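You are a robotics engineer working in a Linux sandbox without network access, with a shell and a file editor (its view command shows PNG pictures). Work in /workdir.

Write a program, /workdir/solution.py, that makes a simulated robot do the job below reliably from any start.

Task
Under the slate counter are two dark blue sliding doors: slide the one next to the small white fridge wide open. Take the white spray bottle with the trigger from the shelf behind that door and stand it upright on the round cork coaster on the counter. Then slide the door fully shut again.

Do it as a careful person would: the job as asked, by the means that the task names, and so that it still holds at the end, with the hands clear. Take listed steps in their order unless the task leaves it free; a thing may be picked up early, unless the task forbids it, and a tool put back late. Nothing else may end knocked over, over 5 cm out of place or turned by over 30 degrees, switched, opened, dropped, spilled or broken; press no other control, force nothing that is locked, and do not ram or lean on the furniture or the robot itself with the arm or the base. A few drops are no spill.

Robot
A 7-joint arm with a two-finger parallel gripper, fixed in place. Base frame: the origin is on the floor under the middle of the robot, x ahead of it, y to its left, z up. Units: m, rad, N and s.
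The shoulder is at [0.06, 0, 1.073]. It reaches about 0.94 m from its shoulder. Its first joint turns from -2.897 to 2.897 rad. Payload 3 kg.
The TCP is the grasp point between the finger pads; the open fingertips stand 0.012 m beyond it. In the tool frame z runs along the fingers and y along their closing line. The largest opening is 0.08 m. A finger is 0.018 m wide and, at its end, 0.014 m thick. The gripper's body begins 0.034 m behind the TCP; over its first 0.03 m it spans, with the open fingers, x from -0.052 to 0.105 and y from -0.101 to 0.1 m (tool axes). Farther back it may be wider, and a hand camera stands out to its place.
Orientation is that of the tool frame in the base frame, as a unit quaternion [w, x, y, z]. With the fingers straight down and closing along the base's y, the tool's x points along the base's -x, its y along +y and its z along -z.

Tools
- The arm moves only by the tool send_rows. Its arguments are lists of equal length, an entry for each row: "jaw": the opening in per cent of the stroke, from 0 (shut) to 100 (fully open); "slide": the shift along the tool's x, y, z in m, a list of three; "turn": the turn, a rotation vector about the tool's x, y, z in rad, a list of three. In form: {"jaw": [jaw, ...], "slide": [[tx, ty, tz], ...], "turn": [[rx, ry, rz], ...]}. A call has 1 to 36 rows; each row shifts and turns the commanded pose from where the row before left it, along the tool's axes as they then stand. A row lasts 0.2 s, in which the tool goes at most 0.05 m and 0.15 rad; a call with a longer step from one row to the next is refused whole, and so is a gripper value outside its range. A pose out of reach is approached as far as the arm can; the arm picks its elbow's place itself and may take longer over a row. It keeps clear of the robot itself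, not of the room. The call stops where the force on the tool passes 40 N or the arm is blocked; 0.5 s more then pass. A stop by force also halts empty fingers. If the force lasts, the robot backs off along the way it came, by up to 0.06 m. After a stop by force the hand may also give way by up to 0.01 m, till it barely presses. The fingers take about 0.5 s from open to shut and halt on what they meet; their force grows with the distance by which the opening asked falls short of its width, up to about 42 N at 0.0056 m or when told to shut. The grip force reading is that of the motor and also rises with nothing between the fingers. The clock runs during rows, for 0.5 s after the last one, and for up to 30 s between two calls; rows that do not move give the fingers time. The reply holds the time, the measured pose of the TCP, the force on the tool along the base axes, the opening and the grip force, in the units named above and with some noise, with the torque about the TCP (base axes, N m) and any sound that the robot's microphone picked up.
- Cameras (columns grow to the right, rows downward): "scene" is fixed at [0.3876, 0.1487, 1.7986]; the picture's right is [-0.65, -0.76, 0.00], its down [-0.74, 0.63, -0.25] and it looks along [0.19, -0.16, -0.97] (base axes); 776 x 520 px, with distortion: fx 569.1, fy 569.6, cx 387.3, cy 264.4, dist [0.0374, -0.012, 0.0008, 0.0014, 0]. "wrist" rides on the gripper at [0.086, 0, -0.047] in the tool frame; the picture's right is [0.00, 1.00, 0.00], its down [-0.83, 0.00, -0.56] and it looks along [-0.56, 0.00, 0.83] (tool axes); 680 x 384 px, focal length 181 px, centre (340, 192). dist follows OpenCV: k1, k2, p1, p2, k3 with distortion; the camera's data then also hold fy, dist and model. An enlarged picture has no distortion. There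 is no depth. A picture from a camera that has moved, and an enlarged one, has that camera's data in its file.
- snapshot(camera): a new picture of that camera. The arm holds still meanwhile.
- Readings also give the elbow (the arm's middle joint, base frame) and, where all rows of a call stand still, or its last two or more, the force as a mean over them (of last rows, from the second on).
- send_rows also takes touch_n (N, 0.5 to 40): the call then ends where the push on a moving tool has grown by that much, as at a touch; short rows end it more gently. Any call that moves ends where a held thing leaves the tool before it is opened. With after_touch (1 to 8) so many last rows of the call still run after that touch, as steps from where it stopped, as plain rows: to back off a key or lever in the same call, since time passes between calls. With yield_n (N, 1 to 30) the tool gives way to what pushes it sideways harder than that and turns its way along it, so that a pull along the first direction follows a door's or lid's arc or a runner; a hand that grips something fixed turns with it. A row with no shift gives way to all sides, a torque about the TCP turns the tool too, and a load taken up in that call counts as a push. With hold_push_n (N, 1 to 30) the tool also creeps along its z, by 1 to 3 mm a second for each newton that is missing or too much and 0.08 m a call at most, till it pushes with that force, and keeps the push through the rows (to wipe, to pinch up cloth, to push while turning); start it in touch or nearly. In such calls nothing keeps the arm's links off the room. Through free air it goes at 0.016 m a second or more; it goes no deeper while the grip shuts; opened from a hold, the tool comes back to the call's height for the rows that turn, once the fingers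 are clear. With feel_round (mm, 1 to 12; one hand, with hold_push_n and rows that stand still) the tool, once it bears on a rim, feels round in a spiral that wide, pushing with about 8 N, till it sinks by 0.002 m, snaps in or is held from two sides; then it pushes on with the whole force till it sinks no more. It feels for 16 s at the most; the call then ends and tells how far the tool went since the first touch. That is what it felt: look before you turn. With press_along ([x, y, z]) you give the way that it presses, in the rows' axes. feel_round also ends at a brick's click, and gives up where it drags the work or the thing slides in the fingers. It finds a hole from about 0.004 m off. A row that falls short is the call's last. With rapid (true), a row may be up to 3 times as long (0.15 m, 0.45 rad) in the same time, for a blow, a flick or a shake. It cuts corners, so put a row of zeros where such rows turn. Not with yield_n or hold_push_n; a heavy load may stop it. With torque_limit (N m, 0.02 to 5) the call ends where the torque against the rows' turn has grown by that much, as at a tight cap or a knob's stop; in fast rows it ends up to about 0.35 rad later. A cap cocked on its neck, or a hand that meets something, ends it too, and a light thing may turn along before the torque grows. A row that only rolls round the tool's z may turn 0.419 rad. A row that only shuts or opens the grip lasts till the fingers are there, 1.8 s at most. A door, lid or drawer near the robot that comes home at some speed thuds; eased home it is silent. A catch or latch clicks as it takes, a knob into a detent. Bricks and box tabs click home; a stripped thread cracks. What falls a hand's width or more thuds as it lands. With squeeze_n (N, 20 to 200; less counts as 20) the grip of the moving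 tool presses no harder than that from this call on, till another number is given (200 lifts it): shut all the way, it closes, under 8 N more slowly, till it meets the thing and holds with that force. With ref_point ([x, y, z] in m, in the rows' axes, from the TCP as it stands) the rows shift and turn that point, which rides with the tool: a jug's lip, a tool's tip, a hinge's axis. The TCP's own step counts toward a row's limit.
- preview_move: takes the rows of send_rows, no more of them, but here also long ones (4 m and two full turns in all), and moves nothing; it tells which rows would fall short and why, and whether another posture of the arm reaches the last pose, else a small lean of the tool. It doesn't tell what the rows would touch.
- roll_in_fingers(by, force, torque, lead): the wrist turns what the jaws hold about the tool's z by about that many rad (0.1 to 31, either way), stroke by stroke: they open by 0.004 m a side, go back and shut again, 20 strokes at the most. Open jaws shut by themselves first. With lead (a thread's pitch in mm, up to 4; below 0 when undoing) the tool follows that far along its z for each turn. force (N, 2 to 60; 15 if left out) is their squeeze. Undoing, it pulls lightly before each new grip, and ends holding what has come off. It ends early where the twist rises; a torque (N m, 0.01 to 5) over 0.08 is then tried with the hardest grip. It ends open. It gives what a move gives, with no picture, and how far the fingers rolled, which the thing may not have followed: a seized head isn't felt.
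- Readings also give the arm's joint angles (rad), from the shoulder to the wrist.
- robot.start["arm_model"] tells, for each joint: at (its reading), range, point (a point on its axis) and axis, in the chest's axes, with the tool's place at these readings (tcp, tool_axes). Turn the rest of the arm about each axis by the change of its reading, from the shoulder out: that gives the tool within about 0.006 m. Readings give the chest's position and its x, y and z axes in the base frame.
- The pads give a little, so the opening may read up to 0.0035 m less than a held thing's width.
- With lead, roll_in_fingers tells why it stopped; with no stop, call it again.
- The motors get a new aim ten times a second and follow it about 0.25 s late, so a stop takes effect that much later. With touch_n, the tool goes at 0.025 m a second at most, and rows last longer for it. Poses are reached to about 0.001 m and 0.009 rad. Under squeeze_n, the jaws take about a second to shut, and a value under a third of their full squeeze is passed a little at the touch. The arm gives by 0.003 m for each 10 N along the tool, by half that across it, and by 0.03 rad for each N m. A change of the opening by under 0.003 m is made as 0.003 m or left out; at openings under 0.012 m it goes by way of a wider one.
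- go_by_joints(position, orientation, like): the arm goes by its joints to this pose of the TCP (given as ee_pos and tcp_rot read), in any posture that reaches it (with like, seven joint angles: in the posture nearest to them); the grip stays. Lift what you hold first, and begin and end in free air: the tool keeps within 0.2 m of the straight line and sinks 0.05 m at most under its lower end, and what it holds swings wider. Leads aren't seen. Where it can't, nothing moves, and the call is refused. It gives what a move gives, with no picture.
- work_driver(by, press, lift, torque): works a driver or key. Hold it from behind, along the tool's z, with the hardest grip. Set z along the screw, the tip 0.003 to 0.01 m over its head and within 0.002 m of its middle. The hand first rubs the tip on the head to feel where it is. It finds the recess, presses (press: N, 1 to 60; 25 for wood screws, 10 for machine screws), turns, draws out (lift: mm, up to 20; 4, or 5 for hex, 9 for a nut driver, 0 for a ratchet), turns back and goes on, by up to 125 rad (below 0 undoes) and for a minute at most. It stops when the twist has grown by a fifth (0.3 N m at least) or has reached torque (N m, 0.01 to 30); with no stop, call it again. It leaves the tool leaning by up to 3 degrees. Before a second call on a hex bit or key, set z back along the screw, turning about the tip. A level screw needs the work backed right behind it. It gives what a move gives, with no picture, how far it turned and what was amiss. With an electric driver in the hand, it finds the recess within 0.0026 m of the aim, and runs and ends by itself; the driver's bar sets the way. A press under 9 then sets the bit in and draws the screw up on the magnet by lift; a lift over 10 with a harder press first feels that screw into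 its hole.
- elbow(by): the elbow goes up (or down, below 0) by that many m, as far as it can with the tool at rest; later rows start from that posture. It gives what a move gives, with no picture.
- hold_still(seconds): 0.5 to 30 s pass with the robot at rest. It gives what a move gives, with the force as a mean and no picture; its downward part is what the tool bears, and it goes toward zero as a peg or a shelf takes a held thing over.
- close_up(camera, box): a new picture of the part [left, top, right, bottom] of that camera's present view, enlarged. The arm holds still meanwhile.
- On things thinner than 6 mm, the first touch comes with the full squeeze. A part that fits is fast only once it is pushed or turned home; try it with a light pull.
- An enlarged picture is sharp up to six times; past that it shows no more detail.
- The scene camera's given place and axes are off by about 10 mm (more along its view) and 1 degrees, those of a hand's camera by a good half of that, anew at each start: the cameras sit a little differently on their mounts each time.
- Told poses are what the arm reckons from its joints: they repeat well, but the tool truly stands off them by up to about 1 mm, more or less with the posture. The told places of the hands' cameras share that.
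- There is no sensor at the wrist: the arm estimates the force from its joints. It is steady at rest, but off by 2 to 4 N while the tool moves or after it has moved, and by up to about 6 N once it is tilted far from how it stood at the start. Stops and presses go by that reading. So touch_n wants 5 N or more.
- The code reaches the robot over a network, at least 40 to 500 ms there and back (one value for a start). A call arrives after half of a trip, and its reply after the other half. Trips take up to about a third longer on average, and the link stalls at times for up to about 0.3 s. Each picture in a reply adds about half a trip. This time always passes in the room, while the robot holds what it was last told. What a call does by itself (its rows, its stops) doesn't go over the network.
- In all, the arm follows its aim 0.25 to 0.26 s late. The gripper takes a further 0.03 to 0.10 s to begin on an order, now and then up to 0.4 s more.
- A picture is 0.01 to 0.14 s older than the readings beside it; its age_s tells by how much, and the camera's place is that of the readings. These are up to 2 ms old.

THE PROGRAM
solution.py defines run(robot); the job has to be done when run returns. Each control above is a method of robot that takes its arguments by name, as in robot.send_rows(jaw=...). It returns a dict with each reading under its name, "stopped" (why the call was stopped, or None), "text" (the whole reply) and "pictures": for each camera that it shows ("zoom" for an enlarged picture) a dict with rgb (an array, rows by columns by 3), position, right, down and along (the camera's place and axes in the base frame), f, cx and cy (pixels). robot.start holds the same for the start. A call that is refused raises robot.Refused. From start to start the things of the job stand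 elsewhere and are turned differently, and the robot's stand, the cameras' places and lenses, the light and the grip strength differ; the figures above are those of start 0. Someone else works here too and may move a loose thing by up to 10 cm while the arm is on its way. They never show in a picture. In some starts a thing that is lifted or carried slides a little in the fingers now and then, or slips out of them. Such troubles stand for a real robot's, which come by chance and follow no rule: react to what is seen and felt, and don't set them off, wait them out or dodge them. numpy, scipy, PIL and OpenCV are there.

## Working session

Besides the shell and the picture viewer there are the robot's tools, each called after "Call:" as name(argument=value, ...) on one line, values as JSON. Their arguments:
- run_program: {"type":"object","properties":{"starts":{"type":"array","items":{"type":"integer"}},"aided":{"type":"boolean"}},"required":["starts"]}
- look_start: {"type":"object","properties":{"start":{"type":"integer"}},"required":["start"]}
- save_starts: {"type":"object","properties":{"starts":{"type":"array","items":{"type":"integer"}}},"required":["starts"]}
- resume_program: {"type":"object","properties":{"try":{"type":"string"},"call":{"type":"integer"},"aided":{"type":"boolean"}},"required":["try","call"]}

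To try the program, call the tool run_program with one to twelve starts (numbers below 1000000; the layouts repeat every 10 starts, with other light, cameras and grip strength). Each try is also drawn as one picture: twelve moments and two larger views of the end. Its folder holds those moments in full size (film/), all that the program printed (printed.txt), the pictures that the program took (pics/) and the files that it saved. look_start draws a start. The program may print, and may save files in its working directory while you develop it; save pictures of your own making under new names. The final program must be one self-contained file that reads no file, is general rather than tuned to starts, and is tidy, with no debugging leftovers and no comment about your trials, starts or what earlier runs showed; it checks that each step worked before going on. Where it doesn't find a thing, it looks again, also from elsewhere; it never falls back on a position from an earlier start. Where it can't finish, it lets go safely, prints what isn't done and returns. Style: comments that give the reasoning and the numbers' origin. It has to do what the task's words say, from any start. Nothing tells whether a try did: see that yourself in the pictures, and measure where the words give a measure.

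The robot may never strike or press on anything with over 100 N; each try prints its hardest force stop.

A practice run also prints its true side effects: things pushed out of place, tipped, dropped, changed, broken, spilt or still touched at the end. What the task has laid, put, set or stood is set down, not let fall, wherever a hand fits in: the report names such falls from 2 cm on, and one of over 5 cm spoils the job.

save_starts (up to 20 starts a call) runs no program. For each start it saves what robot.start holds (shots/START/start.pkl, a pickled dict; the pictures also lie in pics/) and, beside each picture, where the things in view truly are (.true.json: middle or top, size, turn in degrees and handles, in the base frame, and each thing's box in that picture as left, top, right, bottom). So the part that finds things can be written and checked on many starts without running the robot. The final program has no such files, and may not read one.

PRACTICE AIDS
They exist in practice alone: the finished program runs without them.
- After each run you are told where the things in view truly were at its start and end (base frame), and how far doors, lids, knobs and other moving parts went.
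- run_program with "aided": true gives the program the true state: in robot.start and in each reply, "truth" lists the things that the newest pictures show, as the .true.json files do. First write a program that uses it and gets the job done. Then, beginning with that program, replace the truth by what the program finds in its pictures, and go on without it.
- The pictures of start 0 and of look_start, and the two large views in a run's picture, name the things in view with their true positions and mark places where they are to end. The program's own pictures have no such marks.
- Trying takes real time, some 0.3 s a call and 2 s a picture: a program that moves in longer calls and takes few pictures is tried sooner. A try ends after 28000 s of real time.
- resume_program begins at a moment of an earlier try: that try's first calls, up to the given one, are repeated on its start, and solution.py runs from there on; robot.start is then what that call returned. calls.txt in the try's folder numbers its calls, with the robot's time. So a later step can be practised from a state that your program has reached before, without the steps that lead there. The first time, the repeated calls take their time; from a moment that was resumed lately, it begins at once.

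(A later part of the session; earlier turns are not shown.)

```bash
cd /workdir; cat dev/log.py dev/aid.py dev/data.py dev/off.py dev/mont.py dev/kin.py dev/vis.py
```

```text
def say(*a):
    with open("trace.txt", "a") as f:
        print(*a, file=f)


LOG, LAST = [], {}
_call = Body.call


def _logged(self, name, **arguments):
    import time
    try:
        r = _call(self, name, **arguments)
    except Trouble as e:
        say("REFUSED", e)
        raise
    extra = ""
    if name == "go_by_joints":
        extra = "off %.2f" % np.abs(self.posture - arguments["like"]).max()
    if name == "send_rows":
        extra = str({k: v for k, v in arguments.items() if k not in ("jaw", "slide", "turn")})
    if "ee_pos" in r:
        say(len(LOG) + 1, name[:7], r["time"], np.round(self.place, 4), "F", np.round(self.force, 1), "gap", r["finger_gap"], "q", np.round(self.posture, 2),
            "cl %.3f sl %.2f" % (self.arm.clearance(self.posture, False), self.arm.slack(self.posture)), extra, r["stopped"] or "",
            [l for l in r["text"].split("\n") if "sound" in l or "hear" in l] or "")
    else:
        say(len(LOG) + 1, name)
    for t in r.get("truth") or []:
        if t["name"] in ("desengordurante bottle", "cork coaster"):
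            now = (t["centre"], t["yaw"], t["tilt"])
            if LAST.get(t["name"]) != now:
                LAST[t["name"]] = now
                c = self.arm.to_room(np.array(t["centre"]))
                say("      ", t["name"][-7:].upper(), c, "yaw", round(t["yaw"] + 90 - np.degrees(self.arm.yaw), 1), "tilt", t["tilt"], t["foot_top_z"], "rel", c - self.place)
    LOG.append((name, r, self.state["ee_pos"], self.state["tcp_rot"], self.state["finger_gap"]))
    return r


Body.call = _logged
np.set_printoptions(precision=4, suppress=True, linewidth=250)


def save(b):
    import pickle
    pickle.dump((b.arm.origin, b.arm.yaw, b.robot.start, LOG), open("log.pkl", "wb"))


def aided_place(b):
    for t in b.robot.start["truth"]:
        if "sliding door" in t["name"]:
            v = np.array(t["axis"]) / np.linalg.norm(t["axis"])
            b.arm.origin, b.arm.yaw = (np.array(t["handles"][0]) - t["now"] * v) * [1, 1, 0], np.arctan2(-v[0], v[1])


class Eye:
    def __init__(self, body):
        self.body, self.arm, self.seen = body, body.arm, {}
        self.note(body.robot.start)

    def note(self, r):
        for t in r.get("truth") or []:
            self.seen[t["name"]] = t

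    def look(self, camera="wrist"):
        r = self.body.call("snapshot", camera=camera)
        self.note(r)
        return r

    def find_kitchen(self):
        aided_place(self.body)

    def study_door(self, door):
        self.look()
        if self.body.gap > 0.07 or self.body.place[0] > -0.05:
            self.body.call("close_up", camera="wrist", box=[200, 210, 480, 368])
        return self.seen["shelf cupboard sliding door"]["now"]

    def find_bottle(self, views, level):
        t = self.seen["desengordurante bottle"]
        turn = deg(t["yaw"] + 90) - self.arm.yaw
        return self.arm.to_room(np.array(t["centre"])) * [1, 1, 0] + level * UP - rz(turn) @ LEFT * 0.0025, turn

    def zoom(self):
        c = LOG[-1][1]["pictures"]["wrist"]
        p = np.array(self.seen["desengordurante bottle"]["centre"]) + 0.1 * UP - c["position"]
        x, y = 340 + 181 * p @ c["right"] / (p @ c["along"]), 192 + 181 * p @ c["down"] / (p @ c["along"])
        w = min(191, 181 * 0.06 / (p @ c["along"]))
        x, y = np.clip(x, w * 1.77, 680 - w * 1.77), np.clip(y, w, 384 - w)
        self.body.call("close_up", camera="wrist", box=[int(x - w * 1.77), int(y - w), int(x + w * 1.77), int(y + w)])

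    def check_bottle(self, foot, turn):
        self.look()
        self.zoom()
        new = self.find_bottle(None, foot[2])
        if np.linalg.norm(new[0] - foot) > 0.005:
            say("MOVED", foot, new)
            raise Trouble("moved")
        return new

    def find_coaster(self):
        c = self.arm.to_room(np.array(self.seen["cork coaster"]["centre"])) * [1, 1, 0] + COASTER_TOP * UP
        say("   COASTER", c)
        return c


def run(robot):
    job = Job(robot)
    try:
        job.run()
    except Trouble as e:
        print("TROUBLE", e)
    finally:
        save(job.body)
import pickle, numpy as np, cv2, glob
from scipy.spatial.transform import Rotation
def load(run):
    o,y,s,L=pickle.load(open(f'/workdir/runs/{run}/log.pkl','rb')); pics=[]
    for t,r,p,q,gap in L:
        for k,c in r.get('pictures',{}).items():
            c=dict(c); c['kind']=k; c['tcp']=np.array(p); c['axes']=Rotation.from_quat(np.roll(q,-1)).as_matrix(); c['gap']=gap; c['truth']=r.get('truth'); pics.append(c)
    return np.array(o),y,s,pics
import sys,time,pickle,numpy as np
sys.path.insert(0,'/workdir/dev')
import kin
for f in ('p0_head','p1_arm'): exec(open(f'/workdir/dev/{f}.py').read())
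np.set_printoptions(precision=2,suppress=True,linewidth=200)
def arm_of(i):
    s=kin.start(i); a=Arm(s); h,y=kin.layout(i); a.origin=h*[1,1,0]; a.yaw=y; return a,np.array(s['joint angles'])
BOT={0:(.198,.119),1:(.232,.119),2:(.213,.138),3:(.212,.132),5:(.195,.118),7:(.192,.118),9:(.212,.105),4:(.21,.12),6:(.21,.12),8:(.21,.12)}
import sys,cv2,numpy as np,glob
out=sys.argv[1]; cols=int(sys.argv[2]); g=float(sys.argv[3]); fs=sys.argv[4:]
ims=[]
for f in fs:
    a=cv2.imread(f); a=(255*(a/255.)**g).astype(np.uint8)
    if 'wrist' in f: a=a[::-1,::-1].copy() if False else a
    cv2.putText(a,f.split('/')[-1][:3]+' '+(f.split('/')[-3] if f.count('/')>1 else ''),(5,15),0,.5,(0,255,0),1); ims.append(a)
H=max(a.shape[0] for a in ims);W=max(a.shape[1] for a in ims)
rows=-(-len(ims)//cols); M=np.zeros((rows*H,cols*W,3),np.uint8)
for i,a in enumerate(ims): M[i//cols*H:i//cols*H+a.shape[0],i%cols*W:i%cols*W+a.shape[1]]=a
cv2.imwrite(out,M)
import numpy as np, pickle, json
from scipy.spatial.transform import Rotation as Rot
class Arm:
    def __init__(s, start):
        m=start['arm_model']
        s.at=np.array(m['at']); s.lo,s.hi=np.array(m['range']).T
        c=np.array(start['chest position'])
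        s.p=np.array(m['point'])+c; s.a=np.array(m['axis']); s.a/=np.linalg.norm(s.a,axis=1)[:,None]
        s.tcp=np.array(m['tcp'])+c; s.R=np.array(m['tool_axes']).T
    def fk(s,q):
        R=np.eye(3); t=np.zeros(3); P=[];A=[]
        for i in range(7):
            p=R@s.p[i]+t; a=R@s.a[i]; P.append(p);A.append(a)
            x,y,z=a; K=np.array([[0,-z,y],[z,0,-x],[-y,x,0]]); d=q[i]-s.at[i]
            Ri=np.eye(3)+np.sin(d)*K+(1-np.cos(d))*K@K
            R=Ri@R; t=Ri@(t-p)+p
        return R@s.tcp+t, R@s.R, np.array(P), np.array(A)
    def ik(s,p,R,q0,it=100,margin=0.05):
        q=np.array(q0,float)
        for k in range(it):
            t,Rt,P,A=s.fk(q)
            e=np.r_[p-t,0.3*Rot.from_matrix(R@Rt.T).as_rotvec()]
            if np.linalg.norm(e)<2e-4: return q,True
            J=np.vstack([np.cross(A,t-P).T,0.3*A.T])
            free=np.ones(7)
            for _ in range(3):
                Jf=J*free
                dq=Jf.T@np.linalg.solve(Jf@Jf.T+1e-4*np.eye(6),e)
                bad=((q<=s.lo+margin+1e-9)&(dq<0))|((q>=s.hi-margin-1e-9)&(dq>0))
                if not bad.any(): break
                free[bad]=0
            dq*=min(1,0.3/np.abs(dq).max())
            q=np.clip(q+dq,s.lo+margin,s.hi-margin)
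        return q,False
def tool(yaw,pitch,roll):
    # z points along heading yaw, pitched down; roll 0 = camera on top
    z=np.array([np.cos(yaw)*np.cos(pitch),np.sin(yaw)*np.cos(pitch),-np.sin(pitch)])
    x=np.array([np.cos(yaw)*np.sin(pitch),np.sin(yaw)*np.sin(pitch),np.cos(pitch)])
    R=np.column_stack([x,np.cross(z,x),z])
    return R@Rot.from_rotvec([0,0,roll]).as_matrix()
def start(i): return pickle.load(open(f'/workdir/shots/{i}/start.pkl','rb'))
def layout(i):
    for c in('scene','wrist'):
        for t in json.load(open(f'/workdir/shots/{i}/pics/000_{c}.true.json'))['things']:
            if 'door' in t['name']:
                v=np.array(t['axis']); v/=np.linalg.norm(v)
                return np.array(t['handles'][0]),np.arctan2(-v[0],v[1])
import numpy as np, cv2, json, pickle
def load(f):
    d=json.load(open(f.replace('.png','.json'))); d={k:(np.array(v) if isinstance(v,list) else v) for k,v in d.items()}
    d['rgb']=cv2.imread(f)[:,:,::-1].copy(); return d
def project(c,P):
    d=np.asarray(P)-c['position']; z=d@c['along']; zz=np.maximum(z,1e-6)
    x=d@c['right']/zz; y=d@c['down']/zz
    if 'dist' in c:
        k1,k2,p1,p2,k3=c['dist']; r=x*x+y*y; g=1+k1*r+k2*r*r+k3*r**3
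        x,y=x*g+2*p1*x*y+p2*(r+2*x*x), y*g+p1*(r+2*y*y)+2*p2*x*y
    return np.stack([c['cx']+c['f']*x,c['cy']+c.get('fy',c['f'])*y],-1)
def ray(c,u,v):
    d=c['along']+c['right']*(u-c['cx'])/c['f']+c['down']*(v-c['cy'])/c['f']; return d/np.linalg.norm(d)
def rect(c,o,a,b,A,B):
    P=o+A[None,:,None]*a+B[:,None,None]*b
    uv=project(c,P).astype(np.float32)
    return cv2.remap(c['rgb'],uv[...,0],uv[...,1],cv2.INTER_LINEAR)
def tri(obs):
    M=np.zeros((3,3));b=np.zeros(3)
    for c,u,v in obs:
        d=ray(c,u,v); Q=np.eye(3)-np.outer(d,d); M+=Q;b+=Q@c['position']
    p=np.linalg.solve(M,b)
    return p,[np.round(project(c,p)-[u,v],1) for c,u,v in obs]
```

```bash
cd /workdir; ls runs/012_start2 runs/012_start2/pics | head -100; cat runs/012_start2/trace.txt | cut -c1-200 | head -150
```

```text
runs/012_start2:
calls.txt
film
film.png
log.pkl
pics
printed.txt
solution.py
trace.txt

runs/012_start2/pics:
000_scene.json
000_scene.png
000_wrist.json
000_wrist.png
005_wrist.json
005_wrist.png
006_zoom.json
006_zoom.png
009_wrist.json
009_wrist.png
012_wrist.json
012_wrist.png
013_zoom.json
013_zoom.png
032_wrist.json
032_wrist.png
035_wrist.json
035_wrist.png
036_zoom.json
036_zoom.png
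053_wrist.json
053_wrist.png
054_zoom.json
054_zoom.png
056_wrist.json
056_wrist.png
057_zoom.json
057_zoom.png
061_wrist.json
061_wrist.png
068_wrist.json
068_wrist.png
069_zoom.json
069_zoom.png
073_wrist.json
073_wrist.png
075_wrist.json
075_wrist.png
078_wrist.json
078_wrist.png
085_wrist.json
085_wrist.png
093_wrist.json
093_wrist.png
099_wrist.json
099_wrist.png
100_scene.json
100_scene.png
104_wrist.json
104_wrist.png
111_wrist.json
111_wrist.png
112_scene.json
112_scene.png
120_wrist.json
120_wrist.png
122_wrist.json
122_wrist.png
123_zoom.json
123_zoom.png
141_wrist.json
141_wrist.png
144_wrist.json
144_wrist.png
145_zoom.json
145_zoom.png
162_wrist.json
162_wrist.png
163_scene.json
163_scene.png
1 go_by_j 1.7 [-0.124   0.0979  1.0476] F [-0.1 -0.3  0. ] gap 0.08 q [-0.07 -0.16 -0.03  2.38 -0.7   1.5  -0.36] cl 0.152 sl 0.65 off 0.01  
       COASTER [0.1916 0.2737 0.913 ] yaw -17.0 tilt 0 [0.91, 0.916] rel [ 0.3156  0.1757 -0.1346]
2 go_by_j 3.6 [-0.1223  0.22    0.9091] F [-0.4  0.2 -1.4] gap 0.08 q [ 0.25  0.39  0.03  2.37 -1.35  1.57 -0.24] cl 0.136 sl 0.67 off 0.01  
3 go_by_j 5.5 [-0.1406  0.1999  0.7002] F [ 0.3  0.6 -3.1] gap 0.08 q [ 0.32  0.99 -0.04  2.39 -2.05  1.66  0.22] cl 0.082 sl 0.64 off 0.02  
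4 snapshot
5 close_up
6 send_ro 7.7 [-0.1404  0.2     0.7004] F [ 0.4  0.6 -3.1] gap 0.0236 q [ 0.32  0.99 -0.04  2.4  -2.05  1.66  0.22] cl 0.082 sl 0.64 {}  
7 go_by_j 10.2 [-0.0701 -0.0005  0.57  ] F [-1.2 -0.1 -4.5] gap 0.0236 q [ 0.18  1.44 -0.32  2.2  -2.38  1.5   0.58] cl 0.022 sl 0.28 off 0.02  
8 snapshot
9 send_ro 12.5 [-0.0402  0.0004  0.5698] F [-2.5 -0.5 -3.6] gap 0.0236 q [ 0.15  1.45 -0.37  2.15 -2.42  1.44  0.57] cl 0.045 sl 0.28 {'touch_n': 8}  
10 snapshot
11 close_up
12 send_ro 15.0 [-0.0079 -0.0006  0.5702] F [-2.8 -0.5 -3.5] gap 0.0236 q [ 0.13  1.45 -0.41  2.08 -2.46  1.39  0.56] cl 0.071 sl 0.28 {'touch_n': 8}  
13 send_ro 16.6 [-0.008  -0.0001  0.5702] F [-2.3  2.3 -3.2] gap 0.0121 q [ 0.13  1.45 -0.41  2.08 -2.46  1.39  0.56] cl 0.071 sl 0.28 {}  
14 go_by_j 17.6 [-0.008  -0.0001  0.5702] F [-1.3  0.3 -3.2] gap 0.0121 q [ 0.08  1.43 -0.38  2.09 -2.49  1.42  0.52] cl 0.071 sl 0.30 off 0.02  
15 send_ro 19.2 [-0.0077  0.0665  0.5703] F [ 0.5 -5.9 -3.2] gap 0.0121 q [ 0.12  1.38 -0.32  2.04 -2.42  1.36  0.42] cl 0.100 sl 0.35 {}  
16 send_ro 20.9 [-0.0078  0.1365  0.5702] F [-1.3 -7.1 -3.2] gap 0.0121 q [ 0.16  1.34 -0.27  1.97 -2.34  1.31  0.3 ] cl 0.133 sl 0.39 {}  
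17 send_ro 22.5 [-0.0078  0.2065  0.5701] F [-1.5 -5.9 -4. ] gap 0.0121 q [ 0.18  1.32 -0.2   1.87 -2.27  1.28  0.17] cl 0.139 sl 0.40 {}  
18 go_by_j 23.4 [-0.0078  0.2065  0.5701] F [-1.9 -1.1 -3.4] gap 0.0121 q [ 0.13  1.32 -0.17  1.88 -2.3   1.31  0.15] cl 0.132 sl 0.41 off 0.03  
19 send_ro 25.1 [-0.0078  0.2737  0.5702] F [-2.8 -7.4 -2.7] gap 0.0121 q [ 0.16  1.33 -0.12  1.75 -2.22  1.27  0.02] cl 0.140 sl 0.39 {}  
20 go_by_j 25.9 [-0.0078  0.2737  0.5702] F [-0.9 -2.3 -4.1] gap 0.0121 q [ 0.13  1.33 -0.09  1.75 -2.25  1.29  0.01] cl 0.136 sl 0.40 off 0.04  
21 send_ro 27.0 [-0.0077  0.2944  0.5702] F [-0.3 -6.4 -1.9] gap 0.0121 q [ 0.14  1.34 -0.08  1.71 -2.22  1.28 -0.03] cl 0.139 sl 0.39 {}  
22 go_by_j 27.9 [-0.0077  0.2944  0.5702] F [-0.1 -1.6 -2.8] gap 0.0121 q [ 0.14  1.34 -0.08  1.71 -2.22  1.28 -0.03] cl 0.139 sl 0.39 off 0.00  
23 send_ro 29.5 [-0.0077  0.2944  0.5703] F [-0.  -1.3 -2.8] gap 0.022 q [ 0.14  1.34 -0.08  1.71 -2.22  1.28 -0.03] cl 0.139 sl 0.39 {}  
24 send_ro 31.2 [-0.0578  0.2948  0.5706] F [-0.2  0.4 -3.4] gap 0.022 q [ 0.2   1.31 -0.04  1.81 -2.17  1.35  0.01] cl 0.148 sl 0.42 {}  
25 send_ro 32.6 [-0.0577  0.2946  0.5704] F [-0.1  0.1 -3.4] gap 0.0251 q [ 0.2   1.31 -0.04  1.81 -2.17  1.35  0.01] cl 0.148 sl 0.42 {}  
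26 go_by_j 33.9 [-0.0699  0.295   0.6122] F [-0.4 -0.5 -3.8] gap 0.0251 q [ 0.19  1.18 -0.02  1.96 -2.17  1.37  0.  ] cl 0.146 sl 0.55 off 0.02  
27 snapshot
        BOTTLE [0.2128 0.1379 0.575 ] yaw 0.0 tilt 0 [0.44, 0.71] rel [ 0.2827 -0.1571 -0.0372]
28 send_ro 35.9 [-0.0399  0.2937  0.6113] F [-0.7 -0.4 -2.4] gap 0.0251 q [ 0.17  1.19 -0.05  1.9  -2.21  1.33 -0.01] cl 0.150 sl 0.54 {'touch_n': 8}  
29 snapshot
30 close_up
31 send_ro 38.4 [-0.0077  0.2947  0.6126] F [-1.1 -1.1 -2.6] gap 0.0251 q [ 0.14  1.21 -0.08  1.83 -2.24  1.28 -0.03] cl 0.141 sl 0.52 {'touch_n': 8}  
32 send_ro 40.1 [-0.0079  0.2944  0.6125] F [-1.2 -1.9 -2.7] gap 0.0121 q [ 0.14  1.21 -0.08  1.83 -2.24  1.28 -0.03] cl 0.141 sl 0.52 {}  
33 send_ro 41.8 [-0.0081  0.362   0.6125] F [-3.4 -7.6 -0.2] gap 0.0121 q [ 0.15  1.26 -0.02  1.67 -2.17  1.26 -0.17] cl 0.110 sl 0.47 {}  
34 send_ro 43.4 [-0.0079  0.4327  0.6125] F [-2.  -6.5 -0.4] gap 0.0121 q [ 0.17  1.35  0.03  1.44 -2.09  1.23 -0.32] cl 0.073 sl 0.38 {}  
35 send_ro 45.1 [-0.008   0.5021  0.6124] F [-4.5 -5.4  0.6] gap 0.0121 q [ 0.2   1.48  0.07  1.15 -2.03  1.2  -0.5 ] cl 0.068 sl 0.25 {}  
36 send_ro 46.1 [-0.0079  0.5261  0.6125] F [-4.8 -5.2  1.2] gap 0.0121 q [ 0.21  1.55  0.09  1.01 -2.    1.19 -0.57] cl 0.068 sl 0.18 {}  
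37 send_ro 48.0 [-0.008   0.54    0.6125] F [-2.5 -2.3 -0.1] gap 0.0121 q [ 0.22  1.6   0.1   0.92 -1.99  1.18 -0.62] cl 0.069 sl 0.13 {'touch_n': 10} stopped in row 6: the force on the tool changed b
38 send_ro 49.1 [-0.008   0.54    0.6125] F [-2.8 -2.4  0.3] gap 0.0121 q [ 0.22  1.6   0.1   0.91 -1.98  1.18 -0.62] cl 0.068 sl 0.13 {'touch_n': 10} stopped in row 2: the force on the tool changed b
39 go_by_j 50.0 [-0.008   0.54    0.6125] F [-2.3 -1.6 -0.8] gap 0.0121 q [ 0.22  1.6   0.1   0.92 -1.98  1.18 -0.62] cl 0.068 sl 0.13 off 0.00  
40 send_ro 51.6 [-0.008   0.54    0.6124] F [-2.4 -0.7 -1.1] gap 0.022 q [ 0.22  1.6   0.1   0.92 -1.98  1.18 -0.62] cl 0.068 sl 0.13 {}  
41 send_ro 53.3 [-0.0588  0.5404  0.6126] F [-0.2 -0.2 -3.7] gap 0.022 q [ 0.26  1.52  0.14  1.1  -1.99  1.28 -0.55] cl 0.120 sl 0.21 {}  
42 go_by_j 54.8 [-0.0665  0.3915  0.5778] F [-1.4  1.7 -2.9] gap 0.022 q [ 0.51  1.44 -0.23  1.46 -1.57  1.18 -0.31] cl 0.124 sl 0.29 off 0.01  
43 go_by_j 56.0 [-0.0299  0.3003  0.63  ] F [-1.3 -0.1 -3.5] gap 0.022 q [ 0.65  1.4  -0.46  1.66 -1.38  1.13 -0.16] cl 0.132 sl 0.33 off 0.00  
44 snapshot
45 close_up
46 go_by_j 58.1 [-0.0298  0.1397  0.6297] F [-1.4  0.8 -4.7] gap 0.022 q [ 0.68  1.42 -0.54  2.04 -1.77  1.07  0.35] cl 0.136 sl 0.30 off 0.01  
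47 snapshot
48 close_up
49 send_ro 62.0 [-0.0297  0.1401  0.6297] F [-1.4  0.7 -4.7] gap 0.0499 q [ 0.68  1.42 -0.54  2.04 -1.76  1.07  0.34] cl 0.138 sl 0.31 {}  
50 go_by_j 63.1 [0.0201 0.1694 0.6268] F [-2.  -2.  -2.7] gap 0.0499 q [ 0.66  1.54 -0.61  1.84 -1.67  1.06  0.25] cl 0.139 sl 0.19 off 0.01  
51 snapshot
52 go_by_j 64.4 [0.0467 0.1645 0.6264] F [-1.4  0.3 -2.7] gap 0.0499 q [ 0.52  1.5  -0.56  1.79 -1.78  1.12  0.23] cl 0.135 sl 0.22 off 0.00  
53 go_by_j 65.4 [0.0734 0.1602 0.6271] F [-1.8 -0.8 -2.7] gap 0.0499 q [ 0.44  1.51 -0.56  1.73 -1.84  1.13  0.21] cl 0.115 sl 0.22 off 0.01  
54 go_by_j 66.5 [0.1269 0.1503 0.6268] F [-1.1  1.  -4.6] gap 0.0499 q [ 0.32  1.54 -0.59  1.59 -1.91  1.09  0.17] cl 0.080 sl 0.18 off 0.01  
55 go_by_j 67.5 [0.1542 0.1457 0.6271] F [-2.3  0.5 -3.2] gap 0.0499 q [ 0.26  1.57 -0.61  1.5  -1.93  1.06  0.15] cl 0.060 sl 0.15 off 0.00  
56 go_by_j 68.4 [0.1686 0.1436 0.6266] F [-3.   1.4 -2.9] gap 0.0499 q [ 0.23  1.59 -0.62  1.45 -1.94  1.04  0.13] cl 0.052 sl 0.13 off 0.02  
57 snapshot
58 close_up
59 go_by_j 69.8 [0.1831 0.1407 0.6266] F [-3.1  0.7 -2.6] gap 0.0499 q [ 0.18  1.6  -0.61  1.4  -1.96  1.04  0.11] cl 0.044 sl 0.13 off 0.01  
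60 send_ro 71.8 [0.2132 0.1348 0.6274] F [-3.5 -0.9 -3.9] gap 0.0499 q [ 0.03  1.58 -0.52  1.29 -2.09  1.08  0.04] cl 0.018 sl 0.15 {'touch_n': 8}  
61 snapshot
62 send_ro 73.7 [0.2129 0.135  0.6273] F [-3.5 -0.7 -4.1] gap 0.0307 q [ 0.03  1.58 -0.52  1.29 -2.09  1.08  0.04] cl 0.018 sl 0.15 {}  
63 snapshot
64 send_ro 75.2 [0.2133 0.1352 0.6397] F [ -2.6  -1.1 -13.1] gap 0.0307 q [ 0.04  1.55 -0.53  1.33 -2.09  1.07  0.05] cl 0.013 sl 0.18 {}  
        BOTTLE [0.2128 0.1379 0.587 ] yaw 0.0 tilt 0 [0.452, 0.722] rel [-0.0004  0.0027 -0.0527]
65 snapshot
66 go_by_j 76.4 [0.193  0.1391 0.6479] F [ -0.3  -0.3 -12. ] gap 0.0307 q [ 0.17  1.54 -0.61  1.43 -2.01  1.03  0.12] cl 0.021 sl 0.18 off 0.01  
        BOTTLE [0.1923 0.1414 0.595 ] yaw 0.0 tilt 0 [0.46, 0.73] rel [-0.0006  0.0023 -0.0529]
67 go_by_j 77.4 [0.1737 0.1423 0.6573] F [ -0.8  -0.7 -11.4] gap 0.0307 q [ 0.2   1.48 -0.59  1.53 -2.02  1.07  0.14] cl 0.027 sl 0.24 off 0.01  
        BOTTLE [0.1732 0.145  0.605 ] yaw 0.0 tilt 0 [0.47, 0.74] rel [-0.0004  0.0027 -0.0523]
68 go_by_j 78.7 [0.1229 0.1516 0.657 ] F [ -1.6  -1.3 -10.9] gap 0.0307 q [ 0.3   1.43 -0.56  1.69 -1.99  1.13  0.18] cl 0.061 sl 0.30 off 0.01  
        BOTTLE [0.1223 0.1534 0.604 ] yaw 0.0 tilt 0 [0.469, 0.739] rel [-0.0006  0.0018 -0.053 ]
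69 go_by_j 79.7 [0.0713 0.1612 0.6569] F [ -0.8  -0.5 -12.1] gap 0.0307 q [ 0.43  1.4  -0.55  1.82 -1.91  1.16  0.21] cl 0.097 sl 0.33 off 0.00  
        BOTTLE [0.0714 0.1633 0.604 ] yaw 0.0 tilt 0 [0.469, 0.74] rel [ 0.0001  0.0021 -0.0529]
70 go_by_j 80.8 [0.0197 0.1691 0.6569] F [ -0.2   0.4 -11.2] gap 0.0307 q [ 0.44  1.32 -0.44  1.94 -1.9   1.28  0.22] cl 0.124 sl 0.41 off 0.01  
        BOTTLE [0.0198 0.1711 0.604 ] yaw 0.0 tilt 0 [0.469, 0.739] rel [ 0.0001  0.0021 -0.0529]
71 snapshot
   COASTER [0.1916 0.2737 0.916 ]
72 go_by_j 83.2 [-0.1223  0.2021  0.7259] F [  0.6  -0.7 -11.4] gap 0.0307 q [ 0.45  1.03 -0.16  2.03 -1.24  1.57 -0.13] cl 0.136 sl 0.70 off 0.02  
        BOTTLE [-0.1209  0.2044  0.673 ] yaw -33.0 tilt 1 [0.538, 0.809] rel [ 0.0014  0.0023 -0.0529]
73 go_by_j 84.6 [-0.1381  0.3241  0.9289] F [ -1.9  -0.6 -11.5] gap 0.0304 q [ 0.46  0.7  -0.05  1.87 -1.11  1.93 -0.53] cl 0.110 sl 1.03 off 0.01  
        BOTTLE [-0.1358  0.3267  0.876 ] yaw -44.0 tilt 1 [0.74, 1.012] rel [ 0.0023  0.0026 -0.0529]
74 go_by_j 85.8 [-0.1245  0.3995  1.0821] F [ -0.7  -0.4 -10.8] gap 0.0304 q [ 0.46  0.56  0.01  1.68 -1.28  2.06 -0.84] cl 0.084 sl 1.06 off 0.01  
        BOTTLE [-0.1223  0.4023  1.029 ] yaw -41.0 tilt 2 [0.892, 1.165] rel [ 0.0021  0.0028 -0.0531]
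75 go_by_j 86.9 [-0.1184  0.4214  1.1459] F [ -1.2  -0.5 -11.2] gap 0.0304 q [ 0.48  0.52  0.    1.6  -1.35  2.08 -0.99] cl 0.078 sl 1.05 off 0.02  
        BOTTLE [-0.116   0.4243  1.093 ] yaw -39.0 tilt 1 [0.957, 1.23] rel [ 0.0025  0.0029 -0.0529]
76 go_by_j 88.4 [-0.0068  0.5016  1.1575] F [ -1.8  -1.4 -11.6] gap 0.0304 q [ 0.36  0.67 -0.    1.35 -1.59  1.72 -1.13] cl 0.110 sl 0.88 off 0.03  
        BOTTLE [-0.0057  0.5049  1.105 ] yaw -22.0 tilt 1 [0.968, 1.241] rel [ 0.0011  0.0033 -0.0525]
77 go_by_j 89.7 [0.0801 0.552  1.1631] F [ -2.1  -0.1 -10.9] gap 0.0304 q [ 0.19  0.77  0.07  1.17 -1.8   1.35 -1.17] cl 0.139 sl 0.70 off 0.03  
        BOTTLE [0.0806 0.5558 1.11  ] yaw -5.0 tilt 1 [0.974, 1.246] rel [ 0.0005  0.0037 -0.0531]
78 snapshot
   COASTER [0.1916 0.2737 0.916 ]
79 go_by_j 92.5 [0.1205 0.4845 1.2208] F [ -1.3   0.2 -10.7] gap 0.0304 q [ 0.51  0.63 -0.59  1.36 -1.57  0.96 -1.11] cl 0.139 sl 0.89 off 0.00  
        BOTTLE [0.1202 0.4879 1.168 ] yaw -2.0 tilt 1 [1.031, 1.304] rel [-0.0003  0.0034 -0.0528]
80 go_by_j 93.9 [0.1464 0.4127 1.266 ] F [  0.2   0.4 -12.4] gap 0.0304 q [ 0.66  0.59 -0.92  1.47 -1.49  0.79 -1.12] cl 0.139 sl 1.00 off 0.02  
        BOTTLE [0.1471 0.4158 1.213 ] yaw -3.0 tilt 1 [1.077, 1.349] rel [ 0.0006  0.003  -0.053 ]
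81 go_by_j 95.1 [0.1833 0.3223 1.1959] F [ 0.1  1.1 -9.7] gap 0.0304 q [ 0.7   0.76 -1.12  1.58 -1.34  0.77 -1.02] cl 0.121 sl 0.97 off 0.02  
        BOTTLE [0.1846 0.326  1.143 ] yaw -15.0 tilt 1 [1.007, 1.279] rel [ 0.0013  0.0037 -0.0529]
82 go_by_j 96.2 [0.192  0.274  1.1525] F [-1.3  0.4 -9.9] gap 0.0304 q [ 0.71  0.85 -1.19  1.65 -1.26  0.76 -0.96] cl 0.121 sl 0.87 off 0.02  
        BOTTLE [0.1937 0.2772 1.099 ] yaw -20.0 tilt 1 [0.963, 1.236] rel [ 0.0018  0.0032 -0.0535]
83 snapshot
        BOTTLE [0.1937 0.2772 1.1   ] yaw -20.0 tilt 1 [0.963, 1.236] rel [ 0.0018  0.0032 -0.0525]
84 snapshot
85 send_ro 98.5 [0.1911 0.2733 1.1283] F [ 1.   0.7 -9.6] gap 0.0304 q [ 0.7   0.88 -1.18  1.66 -1.27  0.76 -0.92] cl 0.122 sl 0.84 {'touch_n': 8}  
        BOTTLE [0.193  0.2765 1.075 ] yaw -20.0 tilt 1 [0.939, 1.211] rel [ 0.0019  0.0032 -0.0533]
86 send_ro 102.0 [0.1914 0.2739 1.1046] F [-0.5  0.9 -6.7] gap 0.0304 q [ 0.69  0.92 -1.16  1.66 -1.26  0.76 -0.88] cl 0.119 sl 0.81 {'touch_n': 6} stopped in row 14: the force on the tool changed by 
        BOTTLE [0.1923 0.2772 1.052 ] yaw -20.0 tilt 1 [0.915, 1.188] rel [ 0.0009  0.0033 -0.0526]
       COASTER [0.1909 0.2729 0.913 ] yaw -17.0 tilt 0 [0.91, 0.916] rel [-0.0005 -0.0009 -0.1916]
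87 snapshot
88 send_ro 103.8 [0.1905 0.2739 1.1046] F [-0.5  0.1 -2.7] gap 0.0496 q [ 0.69  0.92 -1.16  1.66 -1.27  0.76 -0.88] cl 0.119 sl 0.81 {}  
        BOTTLE [0.1952 0.2786 1.051 ] yaw -20.0 tilt 0 [0.916, 1.186] rel [ 0.0047  0.0047 -0.0536]
89 send_ro 105.7 [0.1382 0.3034 1.1049] F [-0.  -0.7 -3.2] gap 0.0496 q [ 0.84  0.86 -1.17  1.76 -1.26  0.85 -0.88] cl 0.128 sl 0.87 {}  
90 go_by_j 106.6 [0.1243 0.3124 1.1029] F [-0.3 -0.1 -3.4] gap 0.0496 q [ 0.88  0.85 -1.17  1.78 -1.25  0.88 -0.88] cl 0.127 sl 0.88 off 0.01  
91 go_by_j 107.6 [0.0791 0.3386 1.1033] F [-0.4  0.6 -4.1] gap 0.0496 q [ 0.96  0.76 -1.1   1.84 -1.28  1.01 -0.88] cl 0.130 sl 0.97 off 0.02  
92 send_ro 109.3 [0.0791 0.3388 1.1032] F [-0.5  0.4 -3.9] gap 0.0794 q [ 0.96  0.76 -1.1   1.83 -1.28  1.01 -0.88] cl 0.130 sl 0.97 {}  
93 snapshot
94 snapshot
95 send_ro 111.6 [0.0791 0.3388 1.1032] F [-0.6  0.3 -4. ] gap 0.0242 q [ 0.96  0.76 -1.1   1.83 -1.28  1.01 -0.88] cl 0.130 sl 0.97 {}  
96 go_by_j 114.5 [-0.0196  0.5228  1.0006] F [-1.   0.1 -2.9] gap 0.0242 q [ 0.65  0.75 -0.44  1.49 -1.11  1.18 -0.53] cl 0.132 sl 0.98 off 0.01  
97 go_by_j 115.8 [-0.0855  0.5976  0.9721] F [-1.4 -0.8 -2.2] gap 0.0242 q [ 0.51  0.81 -0.13  1.31 -1.06  1.25 -0.39] cl 0.133 sl 0.85 off 0.01  
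98 go_by_j 117.1 [-0.123   0.6302  0.8296] F [-1.3  0.5 -1. ] gap 0.0242 q [ 0.39  1.08  0.14  1.18 -1.31  1.26 -0.43] cl 0.140 sl 0.65 off 0.01  
99 go_by_j 118.5 [-0.0962  0.573   0.652 ] F [-1.5  1.8 -0.9] gap 0.0242 q [ 0.41  1.41  0.02  1.12 -1.67  1.21 -0.49] cl 0.146 sl 0.32 off 0.01  
100 go_by_j 119.7 [-0.0696  0.5401  0.6123] F [-2.8  0.8 -2.7] gap 0.0242 q [ 0.42  1.5  -0.07  1.12 -1.78  1.18 -0.51] cl 0.130 sl 0.23 off 0.03  
101 snapshot
102 send_ro 121.7 [-0.0406  0.5394  0.6115] F [-4.   0.5 -3.4] gap 0.0242 q [ 0.38  1.54 -0.09  1.03 -1.78  1.13 -0.54] cl 0.101 sl 0.18 {'touch_n': 8}  
103 snapshot
104 close_up
105 send_ro 124.2 [-0.0071  0.5409  0.6123] F [-2.   0.4 -3. ] gap 0.0242 q [ 0.33  1.61 -0.1   0.89 -1.78  1.09 -0.6 ] cl 0.068 sl 0.11 {'touch_n': 8}  
106 send_ro 125.9 [-0.0072  0.5398  0.6117] F [-2.1 -1.9 -2.3] gap 0.0121 q [ 0.33  1.61 -0.1   0.9  -1.78  1.09 -0.6 ] cl 0.067 sl 0.12 {}  
107 go_by_j 126.9 [-0.0072  0.5398  0.6118] F [-1.3  0.3 -2.5] gap 0.0121 q [ 0.28  1.61 -0.01  0.9  -1.88  1.13 -0.61] cl 0.068 sl 0.12 off 0.03  
108 send_ro 128.5 [-0.0072  0.4715  0.6117] F [ 0.4  7.1 -2.7] gap 0.0121 q [ 0.27  1.42 -0.05  1.29 -1.97  1.15 -0.38] cl 0.068 sl 0.31 {}  
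109 go_by_j 129.5 [-0.0072  0.4715  0.6117] F [-0.8  1.7 -2.5] gap 0.0121 q [ 0.2   1.42  0.04  1.29 -2.06  1.21 -0.41] cl 0.068 sl 0.31 off 0.00  
110 send_ro 131.1 [-0.0072  0.4039  0.6118] F [ 1.3  6.8 -1.6] gap 0.0121 q [ 0.19  1.31 -0.02  1.54 -2.11  1.22 -0.24] cl 0.084 sl 0.42 {}  
111 send_ro 132.8 [-0.0075  0.3342  0.6119] F [ 1.3  7.8 -3.5] gap 0.0121 q [ 0.16  1.24 -0.06  1.74 -2.19  1.25 -0.1 ] cl 0.131 sl 0.49 {}  
112 send_ro 134.4 [-0.0073  0.2641  0.612 ] F [ 0.   7.5 -2.7] gap 0.0121 q [ 0.15  1.2  -0.13  1.89 -2.26  1.28  0.04] cl 0.139 sl 0.53 {}  
113 send_ro 135.5 [-0.0074  0.2432  0.612 ] F [ 0.2  6.6 -3.4] gap 0.0121 q [ 0.15  1.2  -0.14  1.93 -2.28  1.28  0.08] cl 0.138 sl 0.53 {}  
114 go_by_j 136.4 [-0.0074  0.2432  0.612 ] F [ 0.   0.8 -3.4] gap 0.0121 q [ 0.16  1.2  -0.16  1.93 -2.27  1.28  0.08] cl 0.138 sl 0.53 off 0.01  
115 send_ro 138.0 [-0.0074  0.2432  0.612 ] F [-1.5  0.9 -3.3] gap 0.022 q [ 0.16  1.2  -0.16  1.93 -2.27  1.28  0.08] cl 0.138 sl 0.53 {}  
116 send_ro 139.7 [-0.0577  0.2434  0.6128] F [ 0.6 -0.4 -2.7] gap 0.022 q [ 0.22  1.17 -0.11  2.04 -2.21  1.35  0.11] cl 0.146 sl 0.56 {}  
117 send_ro 141.1 [-0.0576  0.2432  0.6127] F [ 0.5 -0.5 -2.8] gap 0.0251 q [ 0.22  1.17 -0.11  2.03 -2.21  1.35  0.11] cl 0.146 sl 0.56 {}  
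118 go_by_j 142.9 [-0.0699  0.2436  0.6117] F [ 0.8 -0.4 -3. ] gap 0.0251 q [ 0.28  1.22 -0.12  2.02 -2.14  1.43  0.14] cl 0.139 sl 0.51 off 0.03  
119 snapshot
120 send_ro 144.9 [-0.04    0.2425  0.6124] F [-1.6  0.4 -3.5] gap 0.0251 q [ 0.26  1.23 -0.16  1.97 -2.17  1.4   0.13] cl 0.141 sl 0.49 {'touch_n': 8}  
121 snapshot
122 close_up
123 send_ro 147.4 [-0.0071  0.2436  0.6119] F [-1.5 -0.2 -2.9] gap 0.0251 q [ 0.22  1.25 -0.19  1.9  -2.21  1.35  0.12] cl 0.146 sl 0.47 {'touch_n': 8}  
124 send_ro 149.1 [-0.0073  0.2432  0.6118] F [-1.2 -1.3 -2.6] gap 0.0121 q [ 0.22  1.25 -0.19  1.9  -2.21  1.35  0.11] cl 0.146 sl 0.47 {}  
125 go_by_j 150.1 [-0.0073  0.2432  0.6118] F [-1.1 -1.8 -2.8] gap 0.0121 q [ 0.12  1.24 -0.1   1.91 -2.28  1.42  0.07] cl 0.139 sl 0.49 off 0.01  
```

```bash
cd /workdir; python dev/mont.py dev/m.png 3 1 shots/{0,1,2,3,4,5}/pics/000_scene.png; python dev/mont.py dev/m2.png 3 1 shots/{0,1,2,3,4,5,6,7,8,9,10,11}/pics/000_wrist.png
```

```text
(no output)
```

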